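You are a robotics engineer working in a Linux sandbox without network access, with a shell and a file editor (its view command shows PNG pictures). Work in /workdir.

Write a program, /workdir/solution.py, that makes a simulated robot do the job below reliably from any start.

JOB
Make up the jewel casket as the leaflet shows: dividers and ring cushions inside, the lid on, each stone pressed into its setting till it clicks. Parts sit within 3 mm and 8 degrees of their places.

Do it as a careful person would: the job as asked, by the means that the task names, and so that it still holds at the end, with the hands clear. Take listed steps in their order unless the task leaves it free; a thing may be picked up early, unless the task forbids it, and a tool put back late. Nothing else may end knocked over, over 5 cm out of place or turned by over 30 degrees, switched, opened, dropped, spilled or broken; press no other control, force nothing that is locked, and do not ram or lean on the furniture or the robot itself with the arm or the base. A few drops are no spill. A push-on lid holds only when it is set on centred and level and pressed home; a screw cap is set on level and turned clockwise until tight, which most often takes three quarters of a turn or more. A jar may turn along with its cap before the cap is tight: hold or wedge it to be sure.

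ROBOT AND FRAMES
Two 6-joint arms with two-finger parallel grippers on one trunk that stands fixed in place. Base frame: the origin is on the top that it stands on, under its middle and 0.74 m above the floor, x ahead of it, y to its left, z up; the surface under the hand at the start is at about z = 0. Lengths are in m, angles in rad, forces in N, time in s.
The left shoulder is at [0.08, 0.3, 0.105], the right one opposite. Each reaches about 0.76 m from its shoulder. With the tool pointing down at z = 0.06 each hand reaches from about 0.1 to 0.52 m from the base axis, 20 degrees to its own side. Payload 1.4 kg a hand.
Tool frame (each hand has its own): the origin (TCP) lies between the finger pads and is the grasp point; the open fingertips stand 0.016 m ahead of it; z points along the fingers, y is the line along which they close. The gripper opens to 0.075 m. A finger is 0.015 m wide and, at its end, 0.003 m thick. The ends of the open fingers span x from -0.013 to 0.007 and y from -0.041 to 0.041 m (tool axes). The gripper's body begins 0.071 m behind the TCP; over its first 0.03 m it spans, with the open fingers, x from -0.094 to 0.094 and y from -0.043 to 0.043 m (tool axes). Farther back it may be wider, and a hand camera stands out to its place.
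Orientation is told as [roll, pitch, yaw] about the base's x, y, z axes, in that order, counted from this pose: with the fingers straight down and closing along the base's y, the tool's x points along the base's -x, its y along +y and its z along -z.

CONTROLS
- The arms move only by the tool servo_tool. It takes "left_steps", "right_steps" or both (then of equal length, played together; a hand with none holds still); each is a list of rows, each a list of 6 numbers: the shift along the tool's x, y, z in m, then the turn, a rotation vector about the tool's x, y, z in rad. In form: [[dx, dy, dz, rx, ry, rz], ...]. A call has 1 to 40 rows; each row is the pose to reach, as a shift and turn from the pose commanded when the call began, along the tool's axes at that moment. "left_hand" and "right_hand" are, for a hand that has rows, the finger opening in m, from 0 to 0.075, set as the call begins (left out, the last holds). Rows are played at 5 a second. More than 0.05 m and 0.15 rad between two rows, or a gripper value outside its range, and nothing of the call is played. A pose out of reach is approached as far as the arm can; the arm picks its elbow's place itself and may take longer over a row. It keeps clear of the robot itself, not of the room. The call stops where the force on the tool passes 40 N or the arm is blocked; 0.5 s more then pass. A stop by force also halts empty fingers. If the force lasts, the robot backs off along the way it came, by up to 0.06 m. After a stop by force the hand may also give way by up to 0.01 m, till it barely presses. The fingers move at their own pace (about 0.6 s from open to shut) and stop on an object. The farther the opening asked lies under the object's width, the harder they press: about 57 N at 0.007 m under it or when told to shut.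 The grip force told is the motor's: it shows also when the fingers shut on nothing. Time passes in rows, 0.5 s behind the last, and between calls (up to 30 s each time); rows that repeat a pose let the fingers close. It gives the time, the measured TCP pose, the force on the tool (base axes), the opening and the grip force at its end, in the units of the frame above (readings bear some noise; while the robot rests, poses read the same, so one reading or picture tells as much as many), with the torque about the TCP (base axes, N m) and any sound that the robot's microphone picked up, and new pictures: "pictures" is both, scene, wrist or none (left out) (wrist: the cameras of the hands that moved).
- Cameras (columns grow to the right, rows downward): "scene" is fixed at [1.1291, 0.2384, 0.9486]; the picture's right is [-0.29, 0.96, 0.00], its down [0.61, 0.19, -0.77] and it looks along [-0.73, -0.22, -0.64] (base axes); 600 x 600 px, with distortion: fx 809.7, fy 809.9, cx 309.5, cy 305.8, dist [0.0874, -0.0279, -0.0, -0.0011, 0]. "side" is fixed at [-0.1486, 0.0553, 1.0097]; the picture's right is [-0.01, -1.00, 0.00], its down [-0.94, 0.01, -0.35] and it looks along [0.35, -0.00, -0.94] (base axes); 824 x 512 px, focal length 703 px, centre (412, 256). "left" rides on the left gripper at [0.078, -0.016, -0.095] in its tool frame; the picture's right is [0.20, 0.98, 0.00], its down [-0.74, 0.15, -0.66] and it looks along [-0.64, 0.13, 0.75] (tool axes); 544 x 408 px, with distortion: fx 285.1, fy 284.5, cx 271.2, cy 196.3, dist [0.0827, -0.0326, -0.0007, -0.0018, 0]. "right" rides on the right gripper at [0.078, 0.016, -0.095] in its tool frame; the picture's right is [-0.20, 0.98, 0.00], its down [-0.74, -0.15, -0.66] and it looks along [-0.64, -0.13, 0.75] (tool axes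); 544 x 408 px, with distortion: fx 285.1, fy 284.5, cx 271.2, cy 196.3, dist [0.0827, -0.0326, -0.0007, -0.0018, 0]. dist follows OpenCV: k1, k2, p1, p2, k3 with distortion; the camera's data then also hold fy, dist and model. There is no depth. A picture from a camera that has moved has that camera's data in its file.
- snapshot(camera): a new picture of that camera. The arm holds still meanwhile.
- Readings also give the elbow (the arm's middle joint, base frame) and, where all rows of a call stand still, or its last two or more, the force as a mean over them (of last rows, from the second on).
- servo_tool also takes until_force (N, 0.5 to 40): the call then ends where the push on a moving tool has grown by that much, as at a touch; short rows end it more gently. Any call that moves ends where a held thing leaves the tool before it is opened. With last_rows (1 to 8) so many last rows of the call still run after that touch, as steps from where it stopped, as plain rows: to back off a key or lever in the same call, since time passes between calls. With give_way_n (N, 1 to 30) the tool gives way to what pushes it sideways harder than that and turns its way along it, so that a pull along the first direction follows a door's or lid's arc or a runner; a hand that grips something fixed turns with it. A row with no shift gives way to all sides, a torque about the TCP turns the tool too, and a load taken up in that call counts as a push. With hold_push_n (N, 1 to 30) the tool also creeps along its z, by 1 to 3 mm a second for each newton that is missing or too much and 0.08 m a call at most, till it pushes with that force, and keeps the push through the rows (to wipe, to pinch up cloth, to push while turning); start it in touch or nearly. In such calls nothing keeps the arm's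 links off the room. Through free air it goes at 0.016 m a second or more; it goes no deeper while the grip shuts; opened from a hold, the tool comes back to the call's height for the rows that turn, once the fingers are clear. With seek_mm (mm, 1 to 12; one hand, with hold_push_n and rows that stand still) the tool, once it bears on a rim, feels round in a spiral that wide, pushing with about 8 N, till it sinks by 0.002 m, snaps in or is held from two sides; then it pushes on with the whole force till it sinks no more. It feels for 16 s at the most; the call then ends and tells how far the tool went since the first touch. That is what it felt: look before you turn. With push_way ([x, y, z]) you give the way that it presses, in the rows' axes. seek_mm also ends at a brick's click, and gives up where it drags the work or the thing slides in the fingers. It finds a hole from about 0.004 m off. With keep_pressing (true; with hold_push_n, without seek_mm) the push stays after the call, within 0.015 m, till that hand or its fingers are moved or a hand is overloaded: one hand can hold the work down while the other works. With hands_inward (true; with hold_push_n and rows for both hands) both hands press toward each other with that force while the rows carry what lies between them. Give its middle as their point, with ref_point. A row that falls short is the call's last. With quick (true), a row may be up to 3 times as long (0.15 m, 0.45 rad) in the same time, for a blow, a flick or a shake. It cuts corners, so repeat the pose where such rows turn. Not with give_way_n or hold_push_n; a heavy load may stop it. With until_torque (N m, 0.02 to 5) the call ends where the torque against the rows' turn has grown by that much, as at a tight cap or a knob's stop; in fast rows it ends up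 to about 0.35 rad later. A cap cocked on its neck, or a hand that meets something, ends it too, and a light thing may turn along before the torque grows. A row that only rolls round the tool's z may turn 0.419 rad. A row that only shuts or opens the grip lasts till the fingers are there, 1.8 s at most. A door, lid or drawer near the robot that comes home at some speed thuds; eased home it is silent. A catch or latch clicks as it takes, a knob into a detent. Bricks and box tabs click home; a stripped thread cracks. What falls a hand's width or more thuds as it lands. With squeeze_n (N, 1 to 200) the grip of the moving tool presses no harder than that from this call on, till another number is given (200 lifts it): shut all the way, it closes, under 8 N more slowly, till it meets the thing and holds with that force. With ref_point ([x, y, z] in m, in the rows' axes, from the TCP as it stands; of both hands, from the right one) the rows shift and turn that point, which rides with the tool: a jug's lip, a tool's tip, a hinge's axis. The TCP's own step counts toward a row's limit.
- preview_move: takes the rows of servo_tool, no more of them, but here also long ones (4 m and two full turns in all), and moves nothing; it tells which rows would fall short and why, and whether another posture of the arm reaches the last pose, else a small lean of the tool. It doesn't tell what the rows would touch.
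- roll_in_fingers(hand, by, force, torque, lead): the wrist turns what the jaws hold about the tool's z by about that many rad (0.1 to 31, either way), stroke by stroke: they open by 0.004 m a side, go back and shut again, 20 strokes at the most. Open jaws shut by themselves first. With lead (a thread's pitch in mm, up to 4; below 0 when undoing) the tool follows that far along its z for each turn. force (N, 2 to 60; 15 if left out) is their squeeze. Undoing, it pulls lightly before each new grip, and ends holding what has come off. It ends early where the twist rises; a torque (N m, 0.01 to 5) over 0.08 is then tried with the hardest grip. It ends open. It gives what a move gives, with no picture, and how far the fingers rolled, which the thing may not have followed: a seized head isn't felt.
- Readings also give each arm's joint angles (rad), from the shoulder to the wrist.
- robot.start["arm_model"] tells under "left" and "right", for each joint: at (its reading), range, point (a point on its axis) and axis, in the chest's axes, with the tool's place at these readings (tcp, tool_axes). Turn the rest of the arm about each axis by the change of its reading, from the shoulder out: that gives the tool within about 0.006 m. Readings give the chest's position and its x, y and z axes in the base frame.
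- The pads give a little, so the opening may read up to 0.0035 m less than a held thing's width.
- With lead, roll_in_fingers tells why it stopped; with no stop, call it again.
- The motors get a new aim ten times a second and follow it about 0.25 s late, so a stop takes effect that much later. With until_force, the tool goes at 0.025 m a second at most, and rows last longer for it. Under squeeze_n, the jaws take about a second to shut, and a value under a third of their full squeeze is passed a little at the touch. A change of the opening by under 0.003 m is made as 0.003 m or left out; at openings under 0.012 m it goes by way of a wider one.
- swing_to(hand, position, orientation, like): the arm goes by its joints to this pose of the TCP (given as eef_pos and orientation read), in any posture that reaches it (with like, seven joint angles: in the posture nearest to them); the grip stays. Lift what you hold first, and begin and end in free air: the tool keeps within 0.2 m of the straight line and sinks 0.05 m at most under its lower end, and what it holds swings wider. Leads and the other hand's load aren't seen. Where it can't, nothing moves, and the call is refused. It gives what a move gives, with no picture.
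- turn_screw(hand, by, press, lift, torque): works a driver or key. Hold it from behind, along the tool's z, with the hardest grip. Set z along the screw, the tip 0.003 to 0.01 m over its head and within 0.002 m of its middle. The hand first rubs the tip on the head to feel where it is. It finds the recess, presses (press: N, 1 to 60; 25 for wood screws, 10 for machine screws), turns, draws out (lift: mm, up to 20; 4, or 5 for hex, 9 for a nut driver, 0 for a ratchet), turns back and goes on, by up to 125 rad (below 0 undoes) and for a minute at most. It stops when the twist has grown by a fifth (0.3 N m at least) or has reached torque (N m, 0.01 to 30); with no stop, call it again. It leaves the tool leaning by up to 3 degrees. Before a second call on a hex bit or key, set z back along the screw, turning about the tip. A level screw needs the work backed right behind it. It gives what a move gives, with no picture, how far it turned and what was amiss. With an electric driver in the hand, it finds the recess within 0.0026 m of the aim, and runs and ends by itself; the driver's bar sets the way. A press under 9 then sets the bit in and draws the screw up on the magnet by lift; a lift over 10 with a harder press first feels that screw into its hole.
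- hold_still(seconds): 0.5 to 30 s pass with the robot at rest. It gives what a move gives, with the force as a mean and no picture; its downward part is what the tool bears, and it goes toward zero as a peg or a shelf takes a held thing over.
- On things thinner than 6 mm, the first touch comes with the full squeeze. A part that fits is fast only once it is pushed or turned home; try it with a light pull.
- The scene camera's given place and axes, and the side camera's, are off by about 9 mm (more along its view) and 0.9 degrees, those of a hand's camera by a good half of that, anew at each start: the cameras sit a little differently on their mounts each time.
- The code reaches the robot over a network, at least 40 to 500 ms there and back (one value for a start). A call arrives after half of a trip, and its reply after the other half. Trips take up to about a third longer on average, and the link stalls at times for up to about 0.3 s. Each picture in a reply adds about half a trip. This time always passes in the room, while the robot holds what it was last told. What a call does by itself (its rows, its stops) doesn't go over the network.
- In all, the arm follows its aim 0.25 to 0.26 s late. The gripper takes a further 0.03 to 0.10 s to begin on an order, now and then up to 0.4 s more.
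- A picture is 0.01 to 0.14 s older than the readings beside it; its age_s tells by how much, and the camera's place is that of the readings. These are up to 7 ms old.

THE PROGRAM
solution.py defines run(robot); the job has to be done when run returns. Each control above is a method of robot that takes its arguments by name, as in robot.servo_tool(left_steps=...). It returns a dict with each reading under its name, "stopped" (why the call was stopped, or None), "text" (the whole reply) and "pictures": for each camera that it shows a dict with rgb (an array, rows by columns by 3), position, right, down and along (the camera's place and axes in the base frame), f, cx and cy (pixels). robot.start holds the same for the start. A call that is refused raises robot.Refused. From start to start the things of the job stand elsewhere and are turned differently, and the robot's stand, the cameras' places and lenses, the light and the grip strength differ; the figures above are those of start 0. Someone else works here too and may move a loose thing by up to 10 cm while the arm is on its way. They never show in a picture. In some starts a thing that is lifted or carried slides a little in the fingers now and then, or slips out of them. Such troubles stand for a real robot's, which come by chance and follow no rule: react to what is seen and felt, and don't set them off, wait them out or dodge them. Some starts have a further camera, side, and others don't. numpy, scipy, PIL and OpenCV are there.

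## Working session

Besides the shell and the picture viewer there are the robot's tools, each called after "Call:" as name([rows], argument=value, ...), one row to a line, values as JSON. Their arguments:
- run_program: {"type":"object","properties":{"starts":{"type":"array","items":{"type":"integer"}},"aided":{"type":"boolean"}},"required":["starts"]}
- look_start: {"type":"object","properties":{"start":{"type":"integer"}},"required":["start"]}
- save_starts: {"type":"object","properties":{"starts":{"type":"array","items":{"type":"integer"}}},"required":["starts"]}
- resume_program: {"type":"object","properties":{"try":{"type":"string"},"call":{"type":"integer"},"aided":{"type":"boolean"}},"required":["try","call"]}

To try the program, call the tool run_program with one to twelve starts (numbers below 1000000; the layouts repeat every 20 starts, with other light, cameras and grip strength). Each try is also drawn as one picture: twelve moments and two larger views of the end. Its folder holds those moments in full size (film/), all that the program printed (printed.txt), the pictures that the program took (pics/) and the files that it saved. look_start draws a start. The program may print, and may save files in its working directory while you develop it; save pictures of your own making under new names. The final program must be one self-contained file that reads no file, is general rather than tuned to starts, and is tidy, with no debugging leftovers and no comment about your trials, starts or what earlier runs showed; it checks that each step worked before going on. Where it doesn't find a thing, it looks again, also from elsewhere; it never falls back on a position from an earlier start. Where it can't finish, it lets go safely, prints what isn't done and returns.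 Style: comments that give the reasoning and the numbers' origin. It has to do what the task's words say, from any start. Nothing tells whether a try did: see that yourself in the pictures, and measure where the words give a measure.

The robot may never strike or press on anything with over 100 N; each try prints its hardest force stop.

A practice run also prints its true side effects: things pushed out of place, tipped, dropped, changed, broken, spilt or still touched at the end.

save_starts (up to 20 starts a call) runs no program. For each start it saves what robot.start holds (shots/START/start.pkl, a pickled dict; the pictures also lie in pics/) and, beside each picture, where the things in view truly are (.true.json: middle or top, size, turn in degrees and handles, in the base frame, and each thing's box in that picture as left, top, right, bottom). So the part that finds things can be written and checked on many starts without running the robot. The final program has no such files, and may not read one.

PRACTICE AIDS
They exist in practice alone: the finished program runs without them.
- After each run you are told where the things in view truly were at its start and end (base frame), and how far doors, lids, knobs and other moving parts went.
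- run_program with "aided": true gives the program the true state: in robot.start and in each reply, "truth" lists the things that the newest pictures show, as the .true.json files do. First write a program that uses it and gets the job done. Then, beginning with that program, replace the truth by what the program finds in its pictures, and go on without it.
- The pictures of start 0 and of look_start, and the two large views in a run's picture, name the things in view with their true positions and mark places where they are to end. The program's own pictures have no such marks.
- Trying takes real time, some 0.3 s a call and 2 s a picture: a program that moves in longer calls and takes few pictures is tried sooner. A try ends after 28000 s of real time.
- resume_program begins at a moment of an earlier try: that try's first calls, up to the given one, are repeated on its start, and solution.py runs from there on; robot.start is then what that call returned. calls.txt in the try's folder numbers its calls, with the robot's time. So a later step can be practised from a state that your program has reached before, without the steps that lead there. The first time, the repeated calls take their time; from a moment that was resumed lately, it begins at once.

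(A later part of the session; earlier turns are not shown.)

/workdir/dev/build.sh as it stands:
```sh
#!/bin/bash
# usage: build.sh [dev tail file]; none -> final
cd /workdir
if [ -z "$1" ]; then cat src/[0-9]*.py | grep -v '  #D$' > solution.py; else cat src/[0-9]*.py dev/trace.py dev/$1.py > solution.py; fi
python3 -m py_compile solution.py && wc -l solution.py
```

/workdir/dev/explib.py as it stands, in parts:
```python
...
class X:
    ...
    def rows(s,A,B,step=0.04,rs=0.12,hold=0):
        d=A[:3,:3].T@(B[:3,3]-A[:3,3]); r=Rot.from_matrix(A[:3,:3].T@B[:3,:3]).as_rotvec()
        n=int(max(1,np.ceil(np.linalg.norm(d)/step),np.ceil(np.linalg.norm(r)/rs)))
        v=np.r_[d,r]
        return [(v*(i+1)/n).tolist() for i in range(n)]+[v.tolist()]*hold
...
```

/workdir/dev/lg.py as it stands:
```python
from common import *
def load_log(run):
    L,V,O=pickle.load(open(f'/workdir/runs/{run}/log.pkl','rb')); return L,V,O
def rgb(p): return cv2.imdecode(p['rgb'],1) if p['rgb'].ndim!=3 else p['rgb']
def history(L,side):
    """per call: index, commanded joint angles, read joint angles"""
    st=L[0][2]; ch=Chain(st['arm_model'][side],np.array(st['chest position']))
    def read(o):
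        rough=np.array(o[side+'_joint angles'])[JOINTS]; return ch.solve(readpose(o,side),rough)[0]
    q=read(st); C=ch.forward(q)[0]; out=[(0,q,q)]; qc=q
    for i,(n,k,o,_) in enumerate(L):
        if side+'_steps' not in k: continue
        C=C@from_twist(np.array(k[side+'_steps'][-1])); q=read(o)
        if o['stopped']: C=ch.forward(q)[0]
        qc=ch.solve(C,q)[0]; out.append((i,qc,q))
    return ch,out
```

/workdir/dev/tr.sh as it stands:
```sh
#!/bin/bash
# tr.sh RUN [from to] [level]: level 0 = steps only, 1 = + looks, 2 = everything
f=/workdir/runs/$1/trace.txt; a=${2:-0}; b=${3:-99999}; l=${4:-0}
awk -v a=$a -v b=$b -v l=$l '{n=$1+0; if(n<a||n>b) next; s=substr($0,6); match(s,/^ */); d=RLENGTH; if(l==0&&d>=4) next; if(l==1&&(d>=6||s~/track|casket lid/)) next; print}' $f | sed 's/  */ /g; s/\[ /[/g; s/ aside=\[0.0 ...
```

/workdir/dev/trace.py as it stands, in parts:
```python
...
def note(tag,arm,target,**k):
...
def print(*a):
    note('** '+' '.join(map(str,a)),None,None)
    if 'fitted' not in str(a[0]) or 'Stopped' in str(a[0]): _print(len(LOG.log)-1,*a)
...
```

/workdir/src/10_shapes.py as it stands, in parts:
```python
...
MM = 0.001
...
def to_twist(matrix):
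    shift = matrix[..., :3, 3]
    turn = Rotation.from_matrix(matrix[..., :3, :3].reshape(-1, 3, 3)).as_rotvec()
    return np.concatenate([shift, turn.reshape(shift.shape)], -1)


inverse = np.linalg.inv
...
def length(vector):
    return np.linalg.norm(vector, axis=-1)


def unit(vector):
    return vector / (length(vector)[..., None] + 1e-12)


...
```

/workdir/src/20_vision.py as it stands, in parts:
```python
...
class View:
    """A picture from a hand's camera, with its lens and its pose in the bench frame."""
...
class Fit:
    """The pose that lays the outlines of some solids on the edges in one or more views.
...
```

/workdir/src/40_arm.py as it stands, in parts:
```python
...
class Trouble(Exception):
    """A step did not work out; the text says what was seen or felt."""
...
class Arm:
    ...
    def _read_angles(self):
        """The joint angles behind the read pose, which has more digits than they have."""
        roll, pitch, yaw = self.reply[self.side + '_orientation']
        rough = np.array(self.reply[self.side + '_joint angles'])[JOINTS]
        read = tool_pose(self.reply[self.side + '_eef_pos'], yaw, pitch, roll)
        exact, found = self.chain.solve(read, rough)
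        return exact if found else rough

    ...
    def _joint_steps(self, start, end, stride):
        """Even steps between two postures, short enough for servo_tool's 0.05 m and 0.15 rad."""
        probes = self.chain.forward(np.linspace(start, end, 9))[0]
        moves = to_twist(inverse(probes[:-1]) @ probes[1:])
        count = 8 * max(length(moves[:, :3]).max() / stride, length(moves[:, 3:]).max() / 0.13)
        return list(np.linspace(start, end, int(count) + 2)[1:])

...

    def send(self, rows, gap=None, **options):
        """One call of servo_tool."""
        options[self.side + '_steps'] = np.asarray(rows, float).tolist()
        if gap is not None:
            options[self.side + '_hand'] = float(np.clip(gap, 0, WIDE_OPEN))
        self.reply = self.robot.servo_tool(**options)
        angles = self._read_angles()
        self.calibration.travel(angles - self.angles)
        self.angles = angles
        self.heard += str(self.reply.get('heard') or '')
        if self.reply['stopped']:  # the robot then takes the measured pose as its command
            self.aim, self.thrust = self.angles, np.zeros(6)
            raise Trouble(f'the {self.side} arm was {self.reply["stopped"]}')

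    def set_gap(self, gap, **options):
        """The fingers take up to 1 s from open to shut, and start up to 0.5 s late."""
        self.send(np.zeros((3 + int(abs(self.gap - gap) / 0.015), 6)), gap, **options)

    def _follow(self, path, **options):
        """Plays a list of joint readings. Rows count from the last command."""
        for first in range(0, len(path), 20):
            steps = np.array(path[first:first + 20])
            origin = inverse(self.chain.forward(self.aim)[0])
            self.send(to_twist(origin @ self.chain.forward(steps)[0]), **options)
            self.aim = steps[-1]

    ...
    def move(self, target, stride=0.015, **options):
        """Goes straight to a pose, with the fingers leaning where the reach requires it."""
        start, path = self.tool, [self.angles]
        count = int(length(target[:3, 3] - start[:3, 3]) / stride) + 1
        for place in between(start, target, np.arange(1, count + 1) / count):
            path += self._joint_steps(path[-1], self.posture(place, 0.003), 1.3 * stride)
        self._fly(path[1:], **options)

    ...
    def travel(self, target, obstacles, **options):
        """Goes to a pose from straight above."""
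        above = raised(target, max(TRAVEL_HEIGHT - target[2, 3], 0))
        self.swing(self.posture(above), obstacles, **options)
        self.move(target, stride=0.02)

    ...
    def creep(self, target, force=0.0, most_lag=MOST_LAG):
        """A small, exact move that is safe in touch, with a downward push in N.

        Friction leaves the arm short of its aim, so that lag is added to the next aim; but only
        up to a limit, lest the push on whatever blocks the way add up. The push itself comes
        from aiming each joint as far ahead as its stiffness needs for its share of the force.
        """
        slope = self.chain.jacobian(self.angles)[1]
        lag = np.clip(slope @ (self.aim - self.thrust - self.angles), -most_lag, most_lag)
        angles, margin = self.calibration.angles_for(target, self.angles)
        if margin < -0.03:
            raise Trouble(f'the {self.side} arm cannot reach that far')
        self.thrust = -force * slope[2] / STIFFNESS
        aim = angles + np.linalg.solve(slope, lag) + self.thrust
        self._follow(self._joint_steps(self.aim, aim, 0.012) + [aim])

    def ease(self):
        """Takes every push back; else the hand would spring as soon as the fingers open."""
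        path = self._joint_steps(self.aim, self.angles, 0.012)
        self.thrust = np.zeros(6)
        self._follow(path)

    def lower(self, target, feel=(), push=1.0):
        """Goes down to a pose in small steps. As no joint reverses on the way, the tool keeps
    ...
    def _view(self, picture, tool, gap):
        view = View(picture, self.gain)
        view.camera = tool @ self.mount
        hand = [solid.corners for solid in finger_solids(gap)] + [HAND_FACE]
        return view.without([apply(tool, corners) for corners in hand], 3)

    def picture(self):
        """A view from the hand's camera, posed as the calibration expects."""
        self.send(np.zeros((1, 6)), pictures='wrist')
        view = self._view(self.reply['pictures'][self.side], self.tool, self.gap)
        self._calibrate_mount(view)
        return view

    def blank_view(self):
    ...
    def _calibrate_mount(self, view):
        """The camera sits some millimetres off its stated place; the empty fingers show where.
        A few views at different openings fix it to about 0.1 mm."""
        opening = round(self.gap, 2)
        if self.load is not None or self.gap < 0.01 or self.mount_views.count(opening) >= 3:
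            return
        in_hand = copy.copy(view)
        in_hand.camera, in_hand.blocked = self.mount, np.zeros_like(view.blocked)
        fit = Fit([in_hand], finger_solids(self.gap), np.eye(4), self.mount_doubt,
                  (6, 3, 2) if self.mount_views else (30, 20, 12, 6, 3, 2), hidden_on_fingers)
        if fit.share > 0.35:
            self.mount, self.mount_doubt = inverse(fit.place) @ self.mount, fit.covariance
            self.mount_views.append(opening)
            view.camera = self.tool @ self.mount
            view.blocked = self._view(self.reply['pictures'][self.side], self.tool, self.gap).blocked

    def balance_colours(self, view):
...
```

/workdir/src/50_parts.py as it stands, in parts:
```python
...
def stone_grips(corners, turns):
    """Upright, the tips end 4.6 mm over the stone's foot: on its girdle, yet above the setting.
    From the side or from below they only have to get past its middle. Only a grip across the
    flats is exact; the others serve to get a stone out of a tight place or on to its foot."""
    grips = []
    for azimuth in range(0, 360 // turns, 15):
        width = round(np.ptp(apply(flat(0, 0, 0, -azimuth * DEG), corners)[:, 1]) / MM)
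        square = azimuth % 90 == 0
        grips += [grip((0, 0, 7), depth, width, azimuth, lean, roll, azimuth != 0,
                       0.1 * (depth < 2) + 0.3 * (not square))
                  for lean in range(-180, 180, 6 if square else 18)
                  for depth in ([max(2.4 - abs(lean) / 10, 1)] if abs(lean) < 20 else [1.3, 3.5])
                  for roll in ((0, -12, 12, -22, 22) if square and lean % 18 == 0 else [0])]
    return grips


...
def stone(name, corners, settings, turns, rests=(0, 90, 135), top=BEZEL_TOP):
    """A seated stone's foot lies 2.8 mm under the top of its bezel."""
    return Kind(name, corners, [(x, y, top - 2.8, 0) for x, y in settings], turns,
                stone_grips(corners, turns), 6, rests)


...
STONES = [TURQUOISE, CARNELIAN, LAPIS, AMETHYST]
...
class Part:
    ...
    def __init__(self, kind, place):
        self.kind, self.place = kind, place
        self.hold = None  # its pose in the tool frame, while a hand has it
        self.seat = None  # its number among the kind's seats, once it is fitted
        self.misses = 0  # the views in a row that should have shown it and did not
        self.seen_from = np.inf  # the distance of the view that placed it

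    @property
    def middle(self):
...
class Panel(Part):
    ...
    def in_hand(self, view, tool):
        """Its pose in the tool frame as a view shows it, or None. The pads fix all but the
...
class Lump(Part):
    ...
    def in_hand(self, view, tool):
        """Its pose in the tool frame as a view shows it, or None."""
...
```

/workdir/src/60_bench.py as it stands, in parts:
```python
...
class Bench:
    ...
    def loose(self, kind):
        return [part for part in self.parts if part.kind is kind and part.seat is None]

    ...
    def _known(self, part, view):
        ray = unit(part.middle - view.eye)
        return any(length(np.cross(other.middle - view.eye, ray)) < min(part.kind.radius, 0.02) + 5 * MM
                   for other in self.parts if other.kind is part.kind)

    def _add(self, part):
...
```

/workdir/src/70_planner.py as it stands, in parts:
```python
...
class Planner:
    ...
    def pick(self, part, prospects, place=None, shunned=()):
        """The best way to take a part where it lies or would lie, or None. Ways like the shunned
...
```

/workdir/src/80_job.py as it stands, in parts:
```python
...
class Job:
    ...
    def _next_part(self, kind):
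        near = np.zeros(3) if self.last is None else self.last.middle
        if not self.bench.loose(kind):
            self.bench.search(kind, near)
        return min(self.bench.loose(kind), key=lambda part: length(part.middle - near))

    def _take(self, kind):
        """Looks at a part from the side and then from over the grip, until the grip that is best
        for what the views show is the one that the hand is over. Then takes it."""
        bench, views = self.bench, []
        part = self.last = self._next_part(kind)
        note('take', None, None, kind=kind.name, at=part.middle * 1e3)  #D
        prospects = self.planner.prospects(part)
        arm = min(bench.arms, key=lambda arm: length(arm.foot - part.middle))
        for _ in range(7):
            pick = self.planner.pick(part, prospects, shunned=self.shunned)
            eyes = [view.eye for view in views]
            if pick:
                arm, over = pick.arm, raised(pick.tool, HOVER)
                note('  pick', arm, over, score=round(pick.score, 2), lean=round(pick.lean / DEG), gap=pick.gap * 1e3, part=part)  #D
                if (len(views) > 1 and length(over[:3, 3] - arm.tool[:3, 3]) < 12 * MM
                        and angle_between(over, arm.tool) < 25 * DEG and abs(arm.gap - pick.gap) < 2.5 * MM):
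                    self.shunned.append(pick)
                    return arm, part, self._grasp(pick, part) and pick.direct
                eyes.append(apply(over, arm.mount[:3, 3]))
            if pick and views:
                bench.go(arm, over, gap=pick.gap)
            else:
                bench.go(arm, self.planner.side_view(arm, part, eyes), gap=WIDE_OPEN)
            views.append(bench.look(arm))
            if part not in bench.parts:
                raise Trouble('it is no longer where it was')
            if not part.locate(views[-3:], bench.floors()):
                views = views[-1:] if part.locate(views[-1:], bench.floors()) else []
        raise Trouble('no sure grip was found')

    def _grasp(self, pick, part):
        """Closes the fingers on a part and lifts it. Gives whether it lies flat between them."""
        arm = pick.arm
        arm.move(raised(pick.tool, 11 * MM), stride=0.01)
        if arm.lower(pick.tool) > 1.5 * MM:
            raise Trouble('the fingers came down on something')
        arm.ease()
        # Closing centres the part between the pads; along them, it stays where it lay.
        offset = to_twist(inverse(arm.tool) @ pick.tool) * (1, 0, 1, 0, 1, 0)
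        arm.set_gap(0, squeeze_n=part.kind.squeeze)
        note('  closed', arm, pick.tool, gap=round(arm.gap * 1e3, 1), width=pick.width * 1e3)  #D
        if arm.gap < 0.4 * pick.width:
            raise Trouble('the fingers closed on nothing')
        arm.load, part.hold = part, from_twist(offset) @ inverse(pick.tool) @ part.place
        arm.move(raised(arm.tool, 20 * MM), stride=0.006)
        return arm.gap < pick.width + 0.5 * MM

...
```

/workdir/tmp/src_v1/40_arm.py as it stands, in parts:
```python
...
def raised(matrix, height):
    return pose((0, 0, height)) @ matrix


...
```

```bash
cd /workdir; dev/tr.sh 011_start8 607 618 2; dev/tr.sh 011_start8 770 782 2;  dev/tr.sh 011_start8 1000 1497 0 | grep -v 'pick\|take\|hold\|done'; dev/tr.sh 011_start8 1497 1521 2
```

```text
 607 track l d[-0.4 -0.1 0.0] r[-0.0 0.0 -0.1] at[-28 -50 100] n=75 share=0.68
 607 casket lid=True n=174 share=0.78 at=[-0.6 0.5 40.2 -0.0 -0.0 90.0]
 607 in hand planes=20 cost=9
 607 hold est[-29.3 -50.6 87.7] y165 t0 true[-29 -50 88] y-44 t0 slid=[-0.3 0.1 -0.3 -0.1 -0.8 -0.0]
 609 track l d[-0.1 0.0 -0.1] r[0.0 0.0 -0.0] at[-29 -50 82] n=75 share=0.93
 609 casket lid=True n=184 share=0.72 at=[-0.5 0.4 40.3 -0.0 0.0 90.1]
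 609 in hand planes=17 cost=10
 609 hold est[-29.5 -50.3 70.1] y165 t0 true[-29 -50 70] y-44 t0 slid=[-0.4 0.1 -0.2 -0.3 -1.0 -0.0]
 610 lower l d[-0.5 0.4 8.6] r[0.3 0.2 -0.1] F[1.1 -0.2 0.5] sunk=3.7
 611 lower l d[0.5 -1.6 7.3] r[-0.2 0.0 0.2] F[-0.6 -0.3 0.8] sunk=1.3
 612 lower l d[0.3 0.5 1.4] r[0.1 0.0 0.1] F[-2.1 2.2 -1.5] sunk=5.9
 613 lower l d[-0.7 0.6 0.2] r[0.1 0.0 0.0] F[0.9 -0.1 1.2] sunk=1.2
 614 press l d[-0.5 0.6 0.3] r[0.0 0.0 0.1] F[2.1 -2.2 5.8] force=3 heard=
 615 press l d[-1.1 0.7 -0.8] r[0.1 0.3 -0.1] F[-0.3 0.5 6.7] force=8 heard=
 616 press l d[-1.4 0.5 -1.4] r[0.2 0.3 -0.1] F[0.8 -0.6 12.1] force=13 heard=
 617 !! heard=snap
 617 press l d[-1.4 0.3 -3.0] r[0.2 0.3 0.0] F[0.5 -1.5 18.1] force=18 heard=snap
 617 in l d[-1.4 0.3 -3.0] r[0.2 0.3 0.0] at[-30 -49 65]
 770 track r d[-0.5 0.2 -0.2] r[0.1 0.1 0.1] at[27 -49 100] n=168 share=0.88
 770 casket lid=True n=183 share=0.74 at=[-0.6 0.8 39.8 -0.0 0.0 90.0]
 770 in hand planes=17 cost=3
 770 hold est[26.9 -48.9 87.5] y165 t0 true[27 -48 88] y-71 t0 slid=[-0.1 -0.1 -0.2 0.0 -0.4 -0.0]
 772 track r d[-0.3 -0.1 0.1] r[0.0 0.1 0.0] at[28 -51 85] n=171 share=0.99
 772 casket lid=True n=187 share=0.7 at=[-0.7 0.5 39.5 -0.0 0.0 90.0]
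 772 in hand planes=16 cost=3
 772 hold est[28.5 -51.0 72.8] y165 t0 true[28 -50 74] y-71 t0 slid=[0.3 -0.0 -0.3 -0.0 0.2 -0.0]
 773 lower r d[0.1 -1.1 14.0] r[0.3 -0.1 -0.2] F[-0.5 -0.9 0.1] sunk=1.9
 774 lower r d[0.6 -0.9 10.1] r[-0.3 0.3 -0.0] F[-0.3 -0.4 0.5] sunk=3.8
 775 lower r d[-0.1 0.1 5.6] r[-0.1 -0.0 0.0] F[0.0 -0.1 -0.5] sunk=4.6
 776 lower r d[1.0 0.9 5.6] r[0.1 -0.2 0.0] F[-0.1 -0.5 0.6] sunk=-0.0
 777 lower r d[-0.3 -0.3 -0.4] r[-0.0 -0.0 -0.0] F[0.9 0.4 0.3] sunk=6.0
 778 press r d[-0.1 -0.8 0.9] r[-0.2 0.0 -0.0] F[-1.3 -0.2 2.1] force=3 heard=
 779 press r d[-0.2 -1.0 0.2] r[-0.4 -0.1 0.0] F[-0.1 -0.9 7.7] force=8 heard=
 780 press r d[-0.4 -1.5 -0.7] r[-0.3 -0.2 -0.0] F[-0.5 0.0 13.2] force=13 heard=
 781 !! heard=snap
 781 press r d[-0.2 -1.8 -2.1] r[-0.5 0.3 0.0] F[0.1 -0.1 15.7] force=18 heard=snap
 781 in r d[-0.2 -1.8 -2.1] r[-0.5 0.3 0.0] at[28 -51 66]
1001 closed r d[0.8 -0.7 -2.7] r[-0.3 0.0 -0.1] at[-161 15 17] gap=12.4 width=14.0
1002 set down r d[-161.0 213.2 4.0] r[-0.5 0.4 52.1] at[-161 13 33] tilt=0
1031 closed r d[-0.2 -1.4 0.0] r[-0.3 0.4 -0.1] at[0 -201 31] gap=12.3 width=14.0
1032 put r d[30.1 -199.6 -19.4] r[-0.4 -0.0 -69.5] at[0 -200 49] seat=1
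1046 !! heard=snap
1046 in r d[-0.3 0.7 -1.7] r[0.1 0.3 0.0] at[-30 0 67]
1050 ** carnelian: fitted
1065 closed r d[-1.0 1.0 -1.1] r[-0.2 0.5 0.4] at[-2 -280 30] gap=12.3 width=14.0
1066 set down r d[-23.6 0.6 17.1] r[-1.2 -0.3 -175.0] at[-3 -281 47] tilt=0
1097 closed r d[-0.5 -0.4 -1.7] r[0.0 -0.1 0.3] at[19 -280 29] gap=12.4 width=14.0
1098 set down r d[-1.5 0.1 15.9] r[0.3 0.5 101.5] at[19 -280 46] tilt=0
1128 closed r d[-1.0 -0.9 -1.2] r[0.0 0.3 0.6] at[19 -281 30] gap=12.4 width=14.0
1129 set down r d[-0.4 -0.7 17.8] r[0.0 0.6 2.2] at[18 -281 48] tilt=0
1159 closed r d[-0.2 2.2 -0.4] r[-0.1 -0.0 0.0] at[19 -278 31] gap=12.3 width=14.0
1160 put r d[-9.8 -277.5 -20.1] r[-0.3 0.3 -70.7] at[20 -278 48] seat=0
1173 !! heard=snap
1173 in r d[-0.1 1.8 -2.5] r[0.1 0.5 -0.2] at[29 2 65]
1177 ** carnelian: fitted
1195 closed l d[0.3 3.1 -2.1] r[0.6 0.3 -0.6] at[-23 -91 29] gap=12.9 width=14.0
1196 set down l d[-60.4 -369.2 19.3] r[0.1 0.8 -112.1] at[-24 -90 48] tilt=0
1222 closed l d[-0.7 0.1 -3.2] r[0.2 -0.1 -0.4] at[40 280 28] gap=12.9 width=14.0
1223 set down l d[-1.0 0.1 16.3] r[-0.0 0.4 -91.1] at[39 280 45] tilt=0
1252 closed l d[-4.9 0.6 -2.0] r[0.2 0.5 -0.1] at[36 280 29] gap=12.9 width=14.0
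1253 set down l d[-3.5 0.6 18.1] r[-0.3 0.7 -90.9] at[35 280 47] tilt=0
1283 closed l d[-0.6 0.7 -1.8] r[-0.1 0.1 0.1] at[41 281 29] gap=12.9 width=14.0
1284 set down l d[-0.3 0.7 16.7] r[0.1 0.6 -10.6] at[39 281 46] tilt=0
1314 closed l d[0.2 -0.3 -0.5] r[-0.2 0.1 0.3] at[40 281 31] gap=12.7 width=14.0
1315 put l d[41.3 315.7 -19.6] r[0.2 0.7 120.9] at[41 281 49] seat=0
1330 !! heard=snap
1330 in l d[-0.3 -1.1 -2.6] r[-0.0 0.1 -0.2] at[-1 -36 65]
1334 ** lapis: fitted
1351 closed r d[-2.5 -0.1 -5.1] r[-0.2 0.2 -0.1] at[103 -273 27] gap=13.0 width=14.0
1352 set down r d[81.6 4.3 14.7] r[2.4 -8.4 170.6] at[101 -274 42] tilt=6
1383 closed r d[-0.8 -0.8 -1.8] r[-0.1 0.1 0.0] at[18 -281 30] gap=12.9 width=14.0
1384 set down r d[-1.8 -0.1 15.8] r[-0.2 0.6 -10.6] at[16 -281 46] tilt=0
1413 closed r d[-3.6 0.9 -4.6] r[0.3 0.2 -0.1] at[15 -278 27] gap=13.0 width=14.0
1414 set down r d[-2.4 2.6 16.8] r[-2.8 -5.7 -90.0] at[15 -278 45] tilt=6
1445 closed r d[1.0 -0.3 -1.2] r[0.0 0.1 -0.2] at[21 -279 30] gap=12.7 width=14.0
1446 set down r d[0.8 0.6 17.0] r[-0.4 0.4 -89.1] at[20 -280 48] tilt=0
1475 closed r d[0.7 -0.1 -0.1] r[-0.0 -0.2 0.1] at[20 -278 32] gap=12.7 width=14.0
1476 put r d[20.7 -313.5 -21.9] r[-0.4 0.3 -159.7] at[20 -278 47] seat=1
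1493 !! heard=snap
1493 in r d[-0.6 0.6 -2.4] r[-0.0 0.3 0.1] at[-1 35 66]
1497 ** lapis: fitted
1497 track r d[0.4 -0.1 -0.1] r[0.0 -0.0 0.0] at[-1 34 99] n=178 share=0.84
1497 casket lid=True n=95 share=0.59 at=[-0.5 0.0 40.1 -0.0 -0.0 90.0]
1497 done est[-0.5 36.0 56.1] y90 t0 true[0 36 56] y90 t0
1497 ** lapis: fitted
1497 take kind=amethyst at=[-1.3 -29.1 55.6]
1497 pick r d[-0.1 62.9 1.0] r[6.4 0.0 0.1] at[-1 34 99] est[-1.3 -29.1 55.6] y0 t0 true[92 -305 19] y167 t0 score=3.81 lean=0 gap=32.0
1501 track r d[-0.1 0.0 0.4] r[0.0 -0.0 -0.0] at[0 -29 115] n=102 share=0.97
1501 casket lid=True n=128 share=0.72 at=[-0.6 0.3 40.0 -0.0 -0.1 90.1]
1501 locate kind=amethyst planes=[20] up=98 tilted=56 tilt=134
1501 pick r d[8.8 4.7 16.6] r[-0.1 -0.3 -24.4] at[0 -29 115] est[-4.8 -33.5 56.3] y4 t134 true[92 -305 19] y167 t0 score=-1.49 lean=114 gap=32.0
1504 track r d[0.1 0.2 0.1] r[0.0 -0.0 0.0] at[-9 -35 101] n=113 share=0.9
1504 casket lid=True n=145 share=0.73 at=[-0.8 0.4 40.3 -0.0 0.0 90.0]
1504 pick r d[-1.3 -1.5 2.0] r[0.6 -6.5 -0.1] at[-9 -35 101] est[-4.8 -33.5 56.3] y4 t134 true[92 -305 19] y167 t0 score=-1.61 lean=120 gap=32.0
1508 track r d[-0.0 0.1 0.2] r[-0.0 -0.0 0.1] at[-4 -33 116] n=169 share=1.0
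1508 casket lid=True n=129 share=0.84 at=[-0.2 -0.1 40.2 0.1 -0.1 90.0]
1508 locate kind=amethyst planes=[33] up=228 tilted=188 tilt=132
1508 locate kind=amethyst planes=[33] up=228 tilted=188 tilt=132
1511 track r d[0.0 0.4 0.2] r[0.1 -0.0 0.0] at[-3 -43 116] n=120 share=0.99
1511 casket lid=True n=145 share=0.78 at=[-0.5 0.3 40.2 0.0 -0.0 90.1]
1514 track r d[-0.1 0.2 0.0] r[0.0 -0.0 -0.0] at[-2 -44 116] n=120 share=0.98
1514 casket lid=True n=135 share=0.73 at=[-0.5 0.3 40.1 -0.0 -0.0 90.0]
1517 track r d[-0.3 0.4 -0.1] r[0.0 0.0 0.0] at[-2 -43 115] n=122 share=0.98
1517 casket lid=True n=137 share=0.74 at=[-0.3 0.2 40.0 -0.0 -0.0 90.0]
1520 track r d[0.0 -0.2 0.0] r[-0.1 -0.0 -0.0] at[-1 -44 117] n=121 share=0.98
1520 casket lid=True n=127 share=0.71 at=[-0.4 0.3 40.0 -0.0 -0.0 90.0]
1520 ** amethyst: no sure grip was found
```

```bash
cd /workdir; grep -l "snapshot\|hold_still" runs/*/calls.txt; grep -h "snapshot\|hold_still" runs/*/calls.txt | head -5; head -12 runs/011_start8/calls.txt | cut -c1-200; cat > tmp/f4.py <<'E'
import sys; sys.path.insert(0,'/workdir/dev')
from lg import *
np.set_printoptions(precision=2,floatmode='fixed')
L,V,O=load_log('011_start8')
seqs=[]
for side in ('left','right'):
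    ch,H=history(L,side); F=ch.forward; cur=[]
    for (i,c,q),(i0,c0,q0) in zip(H[1:],H):
        k=L[i][1]; rows=np.array(k[side+'_steps'])
        dc=to_twist(inverse(F(c0)[0])@F(c)[0])
        if len(rows)==2 and np.abs(L[i][2][side+'_ft_force']).max()<2.3 and -.002<dc[2]<.007:
            cur.append(np.r_[to_twist(inverse(F(q)[0])@F(c)[0])*1e3,dc[2]*1e3])
        else:
            if len(cur)>=4: seqs.append(np.array(cur))
            cur=[]
print(len(seqs))
for lag in (1,2,3): print('rms diff at lag',lag,np.sqrt(np.mean(np.vstack([s[lag:]-s[:-lag] for s in seqs])**2,0))[:6])
A=np.vstack(seqs);print('mean',A.mean(0),'std',A.std(0))
D=np.vstack([s[1:]-s[:-1] for s in seqs]); X=np.concatenate([s[1:,6] for s in seqs]); print('de vs dc slope',np.polyfit(X,D[:,2],1))
print([ (L[i][2]['pictures'][h]['age_s']) for i in list(V)[:20] for h in L[i][2]['pictures']])
E
python3 tmp/f4.py
```

```text
runs/002_start2/calls.txt
2 1.7 s snapshot
1 3.5 s servo_tool
2 4.2 s servo_tool
3 8.2 s servo_tool
4 9.0 s servo_tool
5 12.6 s servo_tool
6 13.4 s servo_tool
7 18.2 s servo_tool
8 22.3 s servo_tool
9 23.1 s servo_tool
10 26.9 s servo_tool
11 27.8 s servo_tool
12 31.8 s servo_tool
69
rms diff at lag 1 [0.69 0.62 1.22 3.02 3.43 2.43]
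rms diff at lag 2 [1.03 0.84 1.52 4.41 5.31 3.19]
rms diff at lag 3 [1.27 1.01 1.75 5.51 6.77 3.42]
mean [ 0.64  0.07  0.86 -0.49  1.48  0.44  2.31] std [1.55 1.00 1.28 3.90 6.30 2.68 0.87]
de vs dc slope [ 0.42 -0.86]
[0.035, 0.033, 0.024, 0.043, 0.029, 0.028, 0.037, 0.016, 0.036, 0.035, 0.041, 0.024, 0.027, 0.04, 0.046, 0.022, 0.043, 0.026, 0.036, 0.038]
```

```bash
cd /workdir; grep -n snapshot -B2 -A4 runs/002_start2/solution.py | cut -c1-200; cut -c1-400 runs/002_start2/printed.txt | head -60
```

```text
27-    print({k:v for k,v in robot.start.items() if k=='truth'})
28-    o=x.go('left',pose([0.33,0.28,0.15],[0,0,0]),pictures='wrist'); print(o['text']); print(o.keys())
29:    o=x.call('snapshot',camera='left'); print(o['text']); print(o.keys())
30-    # start 2: body .315,.002
31-    for p,r in [([0.38,0.17,0.09],[0,0,0]),([0.36,0.16,0.065],[0,0,0]),([0.28,0.2,0.075],[0,0,0]),([0.36,0.01,0.09],[0,0,0]),([0.34,0.0,0.07],[0,0,0]),([0.315,-0.03,0.08],[0,0,-1.4]),([0.30,0.03,0.
32-        o=x.go('left',pose(p,r),pictures='wrist'); print(p,r,o['left_eef_pos'],o['left_orientation'],o['left_ft_force'],o['left_joint angles'],o['time_s'])
33-    for p,r in [([0.38,-0.173,0.10],[0,0,0]),([0.38,-0.173,0.065],[0,0,0]),([0.31,-0.147,0.05],[0,0,0]),([0.23,-0.049,0.09],[0,0,0]),([0.22,-0.049,0.04],[0,0,0]),([0.2,-0.176,0.09],[0,0,0]),([0.18,
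{'truth': [{'name': 'long divider', 'centre': [0.23, 0.202, 0.023], 'size': [0.127, 0.003, 0.022], 'yaw': -90.0, 'tilt': 0, 'foot_top_z': [0.012, 0.034]}, {'name': 'short divider', 'centre': [0.325, 0.137, 0.023], 'size': [0.083, 0.003, 0.022], 'yaw': 0.0, 'tilt': 0, 'foot_top_z': [0.012, 0.034]}, {'name': 'short divider', 'centre': [0.325, 0.192, 0.023], 'size': [0.083, 0.003, 0.022], 'yaw': 0.0,
time_s: 1.3
left_eef_pos: [0.3314, 0.2811, 0.1485]
left_orientation: [-0.002, 0.007, -0.002]
left_ft_force: [2.6, 0.1, 0.8]
left_moment: [-0.01, 0.01, -0.03]
left_finger_gap: 0.075
left_gripper_force: 0.1
left_joint angles: [0.059, 0.178, 0.0, 1.539, 1.431, 1.567, 0.058]
left_elbow: [0.1272, 0.2959, 0.3651]
right_eef_pos: [0.3975, -0.2968, 0.1208]
right_orientation: [0.003, 0.031, 0.002]
right_ft_force: [0.9, -0.2, -0.2]
right_moment: [0.01, -0.01, 0.0]
right_finger_gap: 0.075
right_gripper_force: 0.0
right_joint angles: [0.007, 0.461, 0.0, 1.279, 1.433, 1.567, 0.005]
right_elbow: [0.1972, -0.299, 0.342]
left joints allow a turn about the tool's z of: [2.269, -2.094]
chest position: [-0.0001, 0.0002, 0.105]
chest axes: [[1.0, 0.0, 0.0], [0.0, 1.0, 0.0], [0.0, 0.0, 1.0]]
dict_keys(['stopped', 'text', 'time_s', 'left_eef_pos', 'left_orientation', 'left_ft_force', 'left_moment', 'left_finger_gap', 'left_gripper_force', 'left_joint angles', 'left_elbow', 'right_eef_pos', 'right_orientation', 'right_ft_force', 'right_moment', 'right_finger_gap', 'right_gripper_force', 'right_joint angles', 'right_elbow', "left joints allow a turn about the tool's z of", 'chest positio
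taken
dict_keys(['stopped', 'text', 'taken', 'truth', 'pictures'])
[0.38, 0.17, 0.09] [0, 0, 0] [0.3793, 0.1678, 0.0944] [-0.005, -0.004, -0.002] [-2.4, 1.1, -0.3] [0.347, 0.443, 0.0, 1.401, 1.292, 1.567, 0.346] 3.4
[0.36, 0.16, 0.065] [0, 0, 0] [0.3614, 0.1601, 0.0615] [0.005, 0.002, 0.007] [2.6, -2.1, 0.5] [0.386, 0.41, 0.0, 1.583, 1.154, 1.574, 0.393] 4.5
[0.28, 0.2, 0.075] [0, 0, 0] [0.2788, 0.2005, 0.0751] [0.005, 0.007, 0.001] [2.5, -0.9, 0.5] [0.363, 0.061, 0.0, 1.963, 1.124, 1.573, 0.365] 6.0
[0.36, 0.01, 0.09] [0, 0, 0] [0.3595, 0.0099, 0.0931] [-0.009, -0.018, 0.002] [-4.2, 4.1, -1.5] [0.703, 0.724, 0.0, 0.963, 1.436, 1.574, 0.703] 8.1
[0.34, 0.0, 0.07] [0, 0, 0] [0.3387, 0.001, 0.0654] [0.014, 0.012, -0.003] [2.5, -1.9, 0.3] [0.747, 0.71, 0.0, 1.101, 1.349, 1.573, 0.744] 9.2
[0.315, -0.03, 0.08] [0, 0, -1.4] [0.3162, -0.0293, 0.083] [0.003, -0.005, -1.396] [-3.2, 4.9, -1.3] [0.955, 0.775, 0.0, 0.918, 1.442, 1.571, -0.44] 12.7
[0.3, 0.03, 0.15] [0, 0, -0.5] [0.3032, 0.0239, 0.1413] [-0.009, -0.025, -0.567] [1.2, -0.4, -0.2] [0.819, 0.548, 0.0, 1.052, 1.513, 1.569, 0.25] 15.2
[0.36, 0.03, 0.18] [0, -1.7, 0] [0.3577, 0.0334, 0.1844] [3.091, -1.449, -3.089] [-0.4, 0.2, 0.9] [1.126, 0.106, 0.0, 2.499, -1.314, 2.684, -0.257] 19.1
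[0.36, -0.08, 0.14] [0, -1.7, 0] [0.3685, -0.0517, 0.1595] [2.236, -1.368, -2.154] [-2.2, 15.6, 15.1] [1.211, 0.527, 0.0, 2.084, -1.456, 2.831, -0.557] 20.8
[0.33, 0.05, 0.18] [0, 0, 0] [0.329, 0.0268, 0.1418] [-0.159, -0.017, -0.086] [-2.2, 2.0, -1.6] [0.677, 0.489, 0.0, 1.152, 1.396, 1.449, 0.597] 24.7
[0.3, 0.3, 0.15] [0, 0, 0] [0.3027, 0.301, 0.1494] [0.003, -0.002, 0.002] [0.3, 0.1, 0.9] [-0.002, 0.056, 0.0, 1.67, 1.414, 1.574, 0.0] 27.0
[0.27, 0.325, 0.07] [0, 0, 0] [0.2697, 0.3236, 0.0711] [0.003, 0.002, -0.005] [2.3, -0.4, 1.4] [-0.089, -0.04, 0.0, 2.08, 1.103, 1.574, -0.096] 28.5
[0.3, 0.3, 0.15] [0, 0, 0] [0.2969, 0.302, 0.1492] [0.002, 0.0, 0.003] [-1.4, 0.4, -1.9] [-0.007, 0.037, 0.0, 1.693, 1.412, 1.573, -0.003] 30.1
[0.38, -0.173, 0.1] [0, 0, 0] [0.3791, -0.1734, 0.1018] [0.002, 0.0, 0.002] [0.8, -0.4, 0.2] [0.335, 0.438, 0.0, 1.381, 1.321, 1.569, 0.333] 31.8
[0.38, -0.173, 0.065] [0, 0, 0] [0.3809, -0.1715, 0.064] [0.003, 0.002, 0.002] [1.4, -0.1, 0.1] [0.337, 0.463, 0.0, 1.497, 1.183, 1.567, 0.335] 32.9
[0.31, -0.147, 0.05] [0, 0, 0] [0.3121, -0.1473, 0.0474] [0.004, 0.005, 0.002] [4.3, 0.4, 0.1] [0.473, 0.278, 0.0, 1.822, 1.045, 1.564, 0.473] 34.2
[0.23, -0.049, 0.09] [0, 0, 0] [0.2288, -0.0488, 0.0907] [-0.002, -0.005, -0.004] [-1.5, -2.2, -1.4] [0.871, 0.223, 0.0, 1.712, 1.204, 1.576, 0.873] 35.9
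[0.22, -0.049, 0.04] [0, 0, 0] [0.2221, -0.0491, 0.0406] [0.001, -0.005, -0.009] [0.0, 0.6, 1.6] [0.885, 0.244, 0.0, 1.888, 1.004, 1.574, 0.894] 37.2
[0.2, -0.176, 0.09] [0, 0, 0] [0.1997, -0.1766, 0.0904] [-0.009, 0.0, 0.003] [1.5, 1.0, 0.4] [0.599, -0.18, 0.0, 2.128, 1.201, 1.58, 0.595] 38.9
[0.18, -0.176, 0.04] [0, 0, 0] [0.1815, -0.1771, 0.0396] [-0.005, 0.002, 0.002] [0.4, 0.3, 0.8] [0.642, -0.194, 0.0, 2.346, 0.993, 1.574, 0.641] 40.2
[0.195, -0.241, 0.04] [0, 0, 0] [0.1946, -0.2413, 0.0383] [0.002, -0.002, 0.0] [1.4, 0.5, 0.6] [0.318, -0.276, 0.0, 2.41, 1.004, 1.571, 0.318] 41.5
[0.3, -0.3, 0.12] [0, 0, 0] [0.2979, -0.301, 0.1207] [-0.007, 0.005, 0.0] [-2.7, -0.1, -2.0] [0.002, 0.04, 0.0, 1.803, 1.304, 1.578, 0.0] 43.1
```

```bash
cd /workdir; python3 - <<'E'
import re
def sub(f,a,b,n=1):
    s=open(f).read(); assert s.count(a)>=1,(f,a); open(f,'w').write(s.replace(a,b) if n==0 else s.replace(a,b,n))
A='src/40_arm.py'
sub(A,'''        self.reply = self.robot.servo_tool(**options)
        angles = self._read_angles()
        self.calibration.travel(angles - self.angles)
        self.angles = angles
        self.heard += str(self.reply.get('heard') or '')
        if self.reply['stopped']:''','''        self._take_in(self.robot.servo_tool(**options))
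        if self.reply['stopped']:''')
sub(A,'''    def send(self, rows, gap=None, **options):''','''    def _take_in(self, reply):
        self.reply, before = reply, self.angles
        self.angles = self._read_angles()
        self.calibration.travel(self.angles - before)
        self.heard += str(reply.get('heard') or '')

    def rest(self):
        self._take_in(self.robot.hold_still(seconds=0.5))

    def send(self, rows, gap=None, **options):''')
sub(A,'''        """The fingers take up to 1 s from open to shut, and start up to 0.5 s late."""
        self.send(np.zeros((3 + int(abs(self.gap - gap) / 0.015), 6)), gap, **options)
''','''        """Moves the fingers and waits for them at rest, since the arm trembles during rows."""
        self.send(np.zeros((1, 6)), gap, **options)
        for _ in range(5):
            before = self.gap
            self.rest()
            note('      gap', None, None, want=round(gap * 1e3, 1), before=round(before * 1e3, 1), now=round(self.gap * 1e3, 1))  #D
            if abs(self.gap - before) < 0.3 * MM:
                break
''')
sub(A,'''        self._follow(self._joint_steps(self.aim, aim, 0.012) + [aim])
''','''        self._follow(self._joint_steps(self.aim, aim, 0.012))
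''')
sub(A,'''        self.send(np.zeros((1, 6)), pictures='wrist')
        view = self._view(self.reply['pictures'][self.side], self.tool, self.gap)
        self._calibrate_mount(view)
        return view
''','''        self.rest()
        picture = self.robot.snapshot(camera=self.side)['pictures'][self.side]
        self._calibrate_mount(View(picture, self.gain))
        return self._view(picture, self.tool, self.gap)
''')
sub(A,'''        in_hand = copy.copy(view)
        in_hand.camera, in_hand.blocked = self.mount, np.zeros_like(view.blocked)
        fit = Fit([in_hand], finger''','''        view.camera = self.mount
        fit = Fit([view], finger''')
sub(A,'''            view.camera = self.tool @ self.mount
            view.blocked = self._view(self.reply['pictures'][self.side], self.tool, self.gap).blocked
''','')
J='src/80_job.py'
sub(J,'''        arm.move(raised(pick.tool, 11 * MM), stride=0.01)
        if arm.lower(pick.tool) > 1.5 * MM:
            raise Trouble('the fingers came down on something')
        arm.ease()
''','''        for height in (11, 7, 7, 7):  # the arm may overshoot, and can only go down exactly
            arm.move(raised(pick.tool, height * MM), stride=0.01)
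            if arm.lower(pick.tool) > 1.5 * MM:
                raise Trouble('the fingers came down on something')
            miss = inverse(arm.tool)[:3, :3] @ (pick.tool - arm.tool)[:3, 3]
            if part.kind not in STONES or (np.abs(miss) < np.array([1.5, 3, 1]) * MM).all():
                break
''')
sub(J,'''        return min(self.bench.loose(kind), key=lambda part: length(part.middle - near))
''','''        return min(self.bench.loose(kind), key=lambda part: part.tries + length(part.middle - near))
''')
sub(J,'''        raise Trouble('no sure grip was found')''','''        part.tries += 1
        raise Trouble('no sure grip was found')''')
P='src/50_parts.py'
sub(P,'''        self.seen_from = np.inf  # the distance of the view that placed it
''','''        self.seen_from = np.inf  # the distance of the view that placed it
        self.tries = 0  # how often it could not be taken
''')
sub(P,'[max(2.4 - abs(lean) / 10, 1)]','[max(1.9 - abs(lean) / 10, 1)]')
sub(P,'0.1 * (depth < 2) + 0.3','0.1 * (depth < 1.5) + 0.3')
sub(P,'the tips end 4.6 mm','the tips end 5.1 mm')
B='src/60_bench.py'
sub(B,'''        ray = unit(part.middle - view.eye)
        return any(length(np.cross(other.middle - view.eye, ray)) < min(part.kind.radius, 0.02) + 5 * MM
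                   for other in self.parts if other.kind is part.kind)
''','''        """Whether what was spotted is a known part, or a mere reflection in a known stone."""
        ray = unit(part.middle - view.eye)
        return any(length(np.cross(other.middle - view.eye, ray))
                   < min(other.kind.radius, 0.02) + 5 * MM * (other.kind is part.kind)
                   for other in self.parts if other.kind is part.kind or other.kind in STONES)
''')
E
bash dev/build.sh full; grep -n "new kind=ame\|lost" runs/011_start8/trace.txt
```

```text
2235 solution.py
19:  28     new kind=amethyst at=[  90.3 -303.9   19.0]
1209:1334     new kind=amethyst at=[ -1.3 -29.1  55.6]
```

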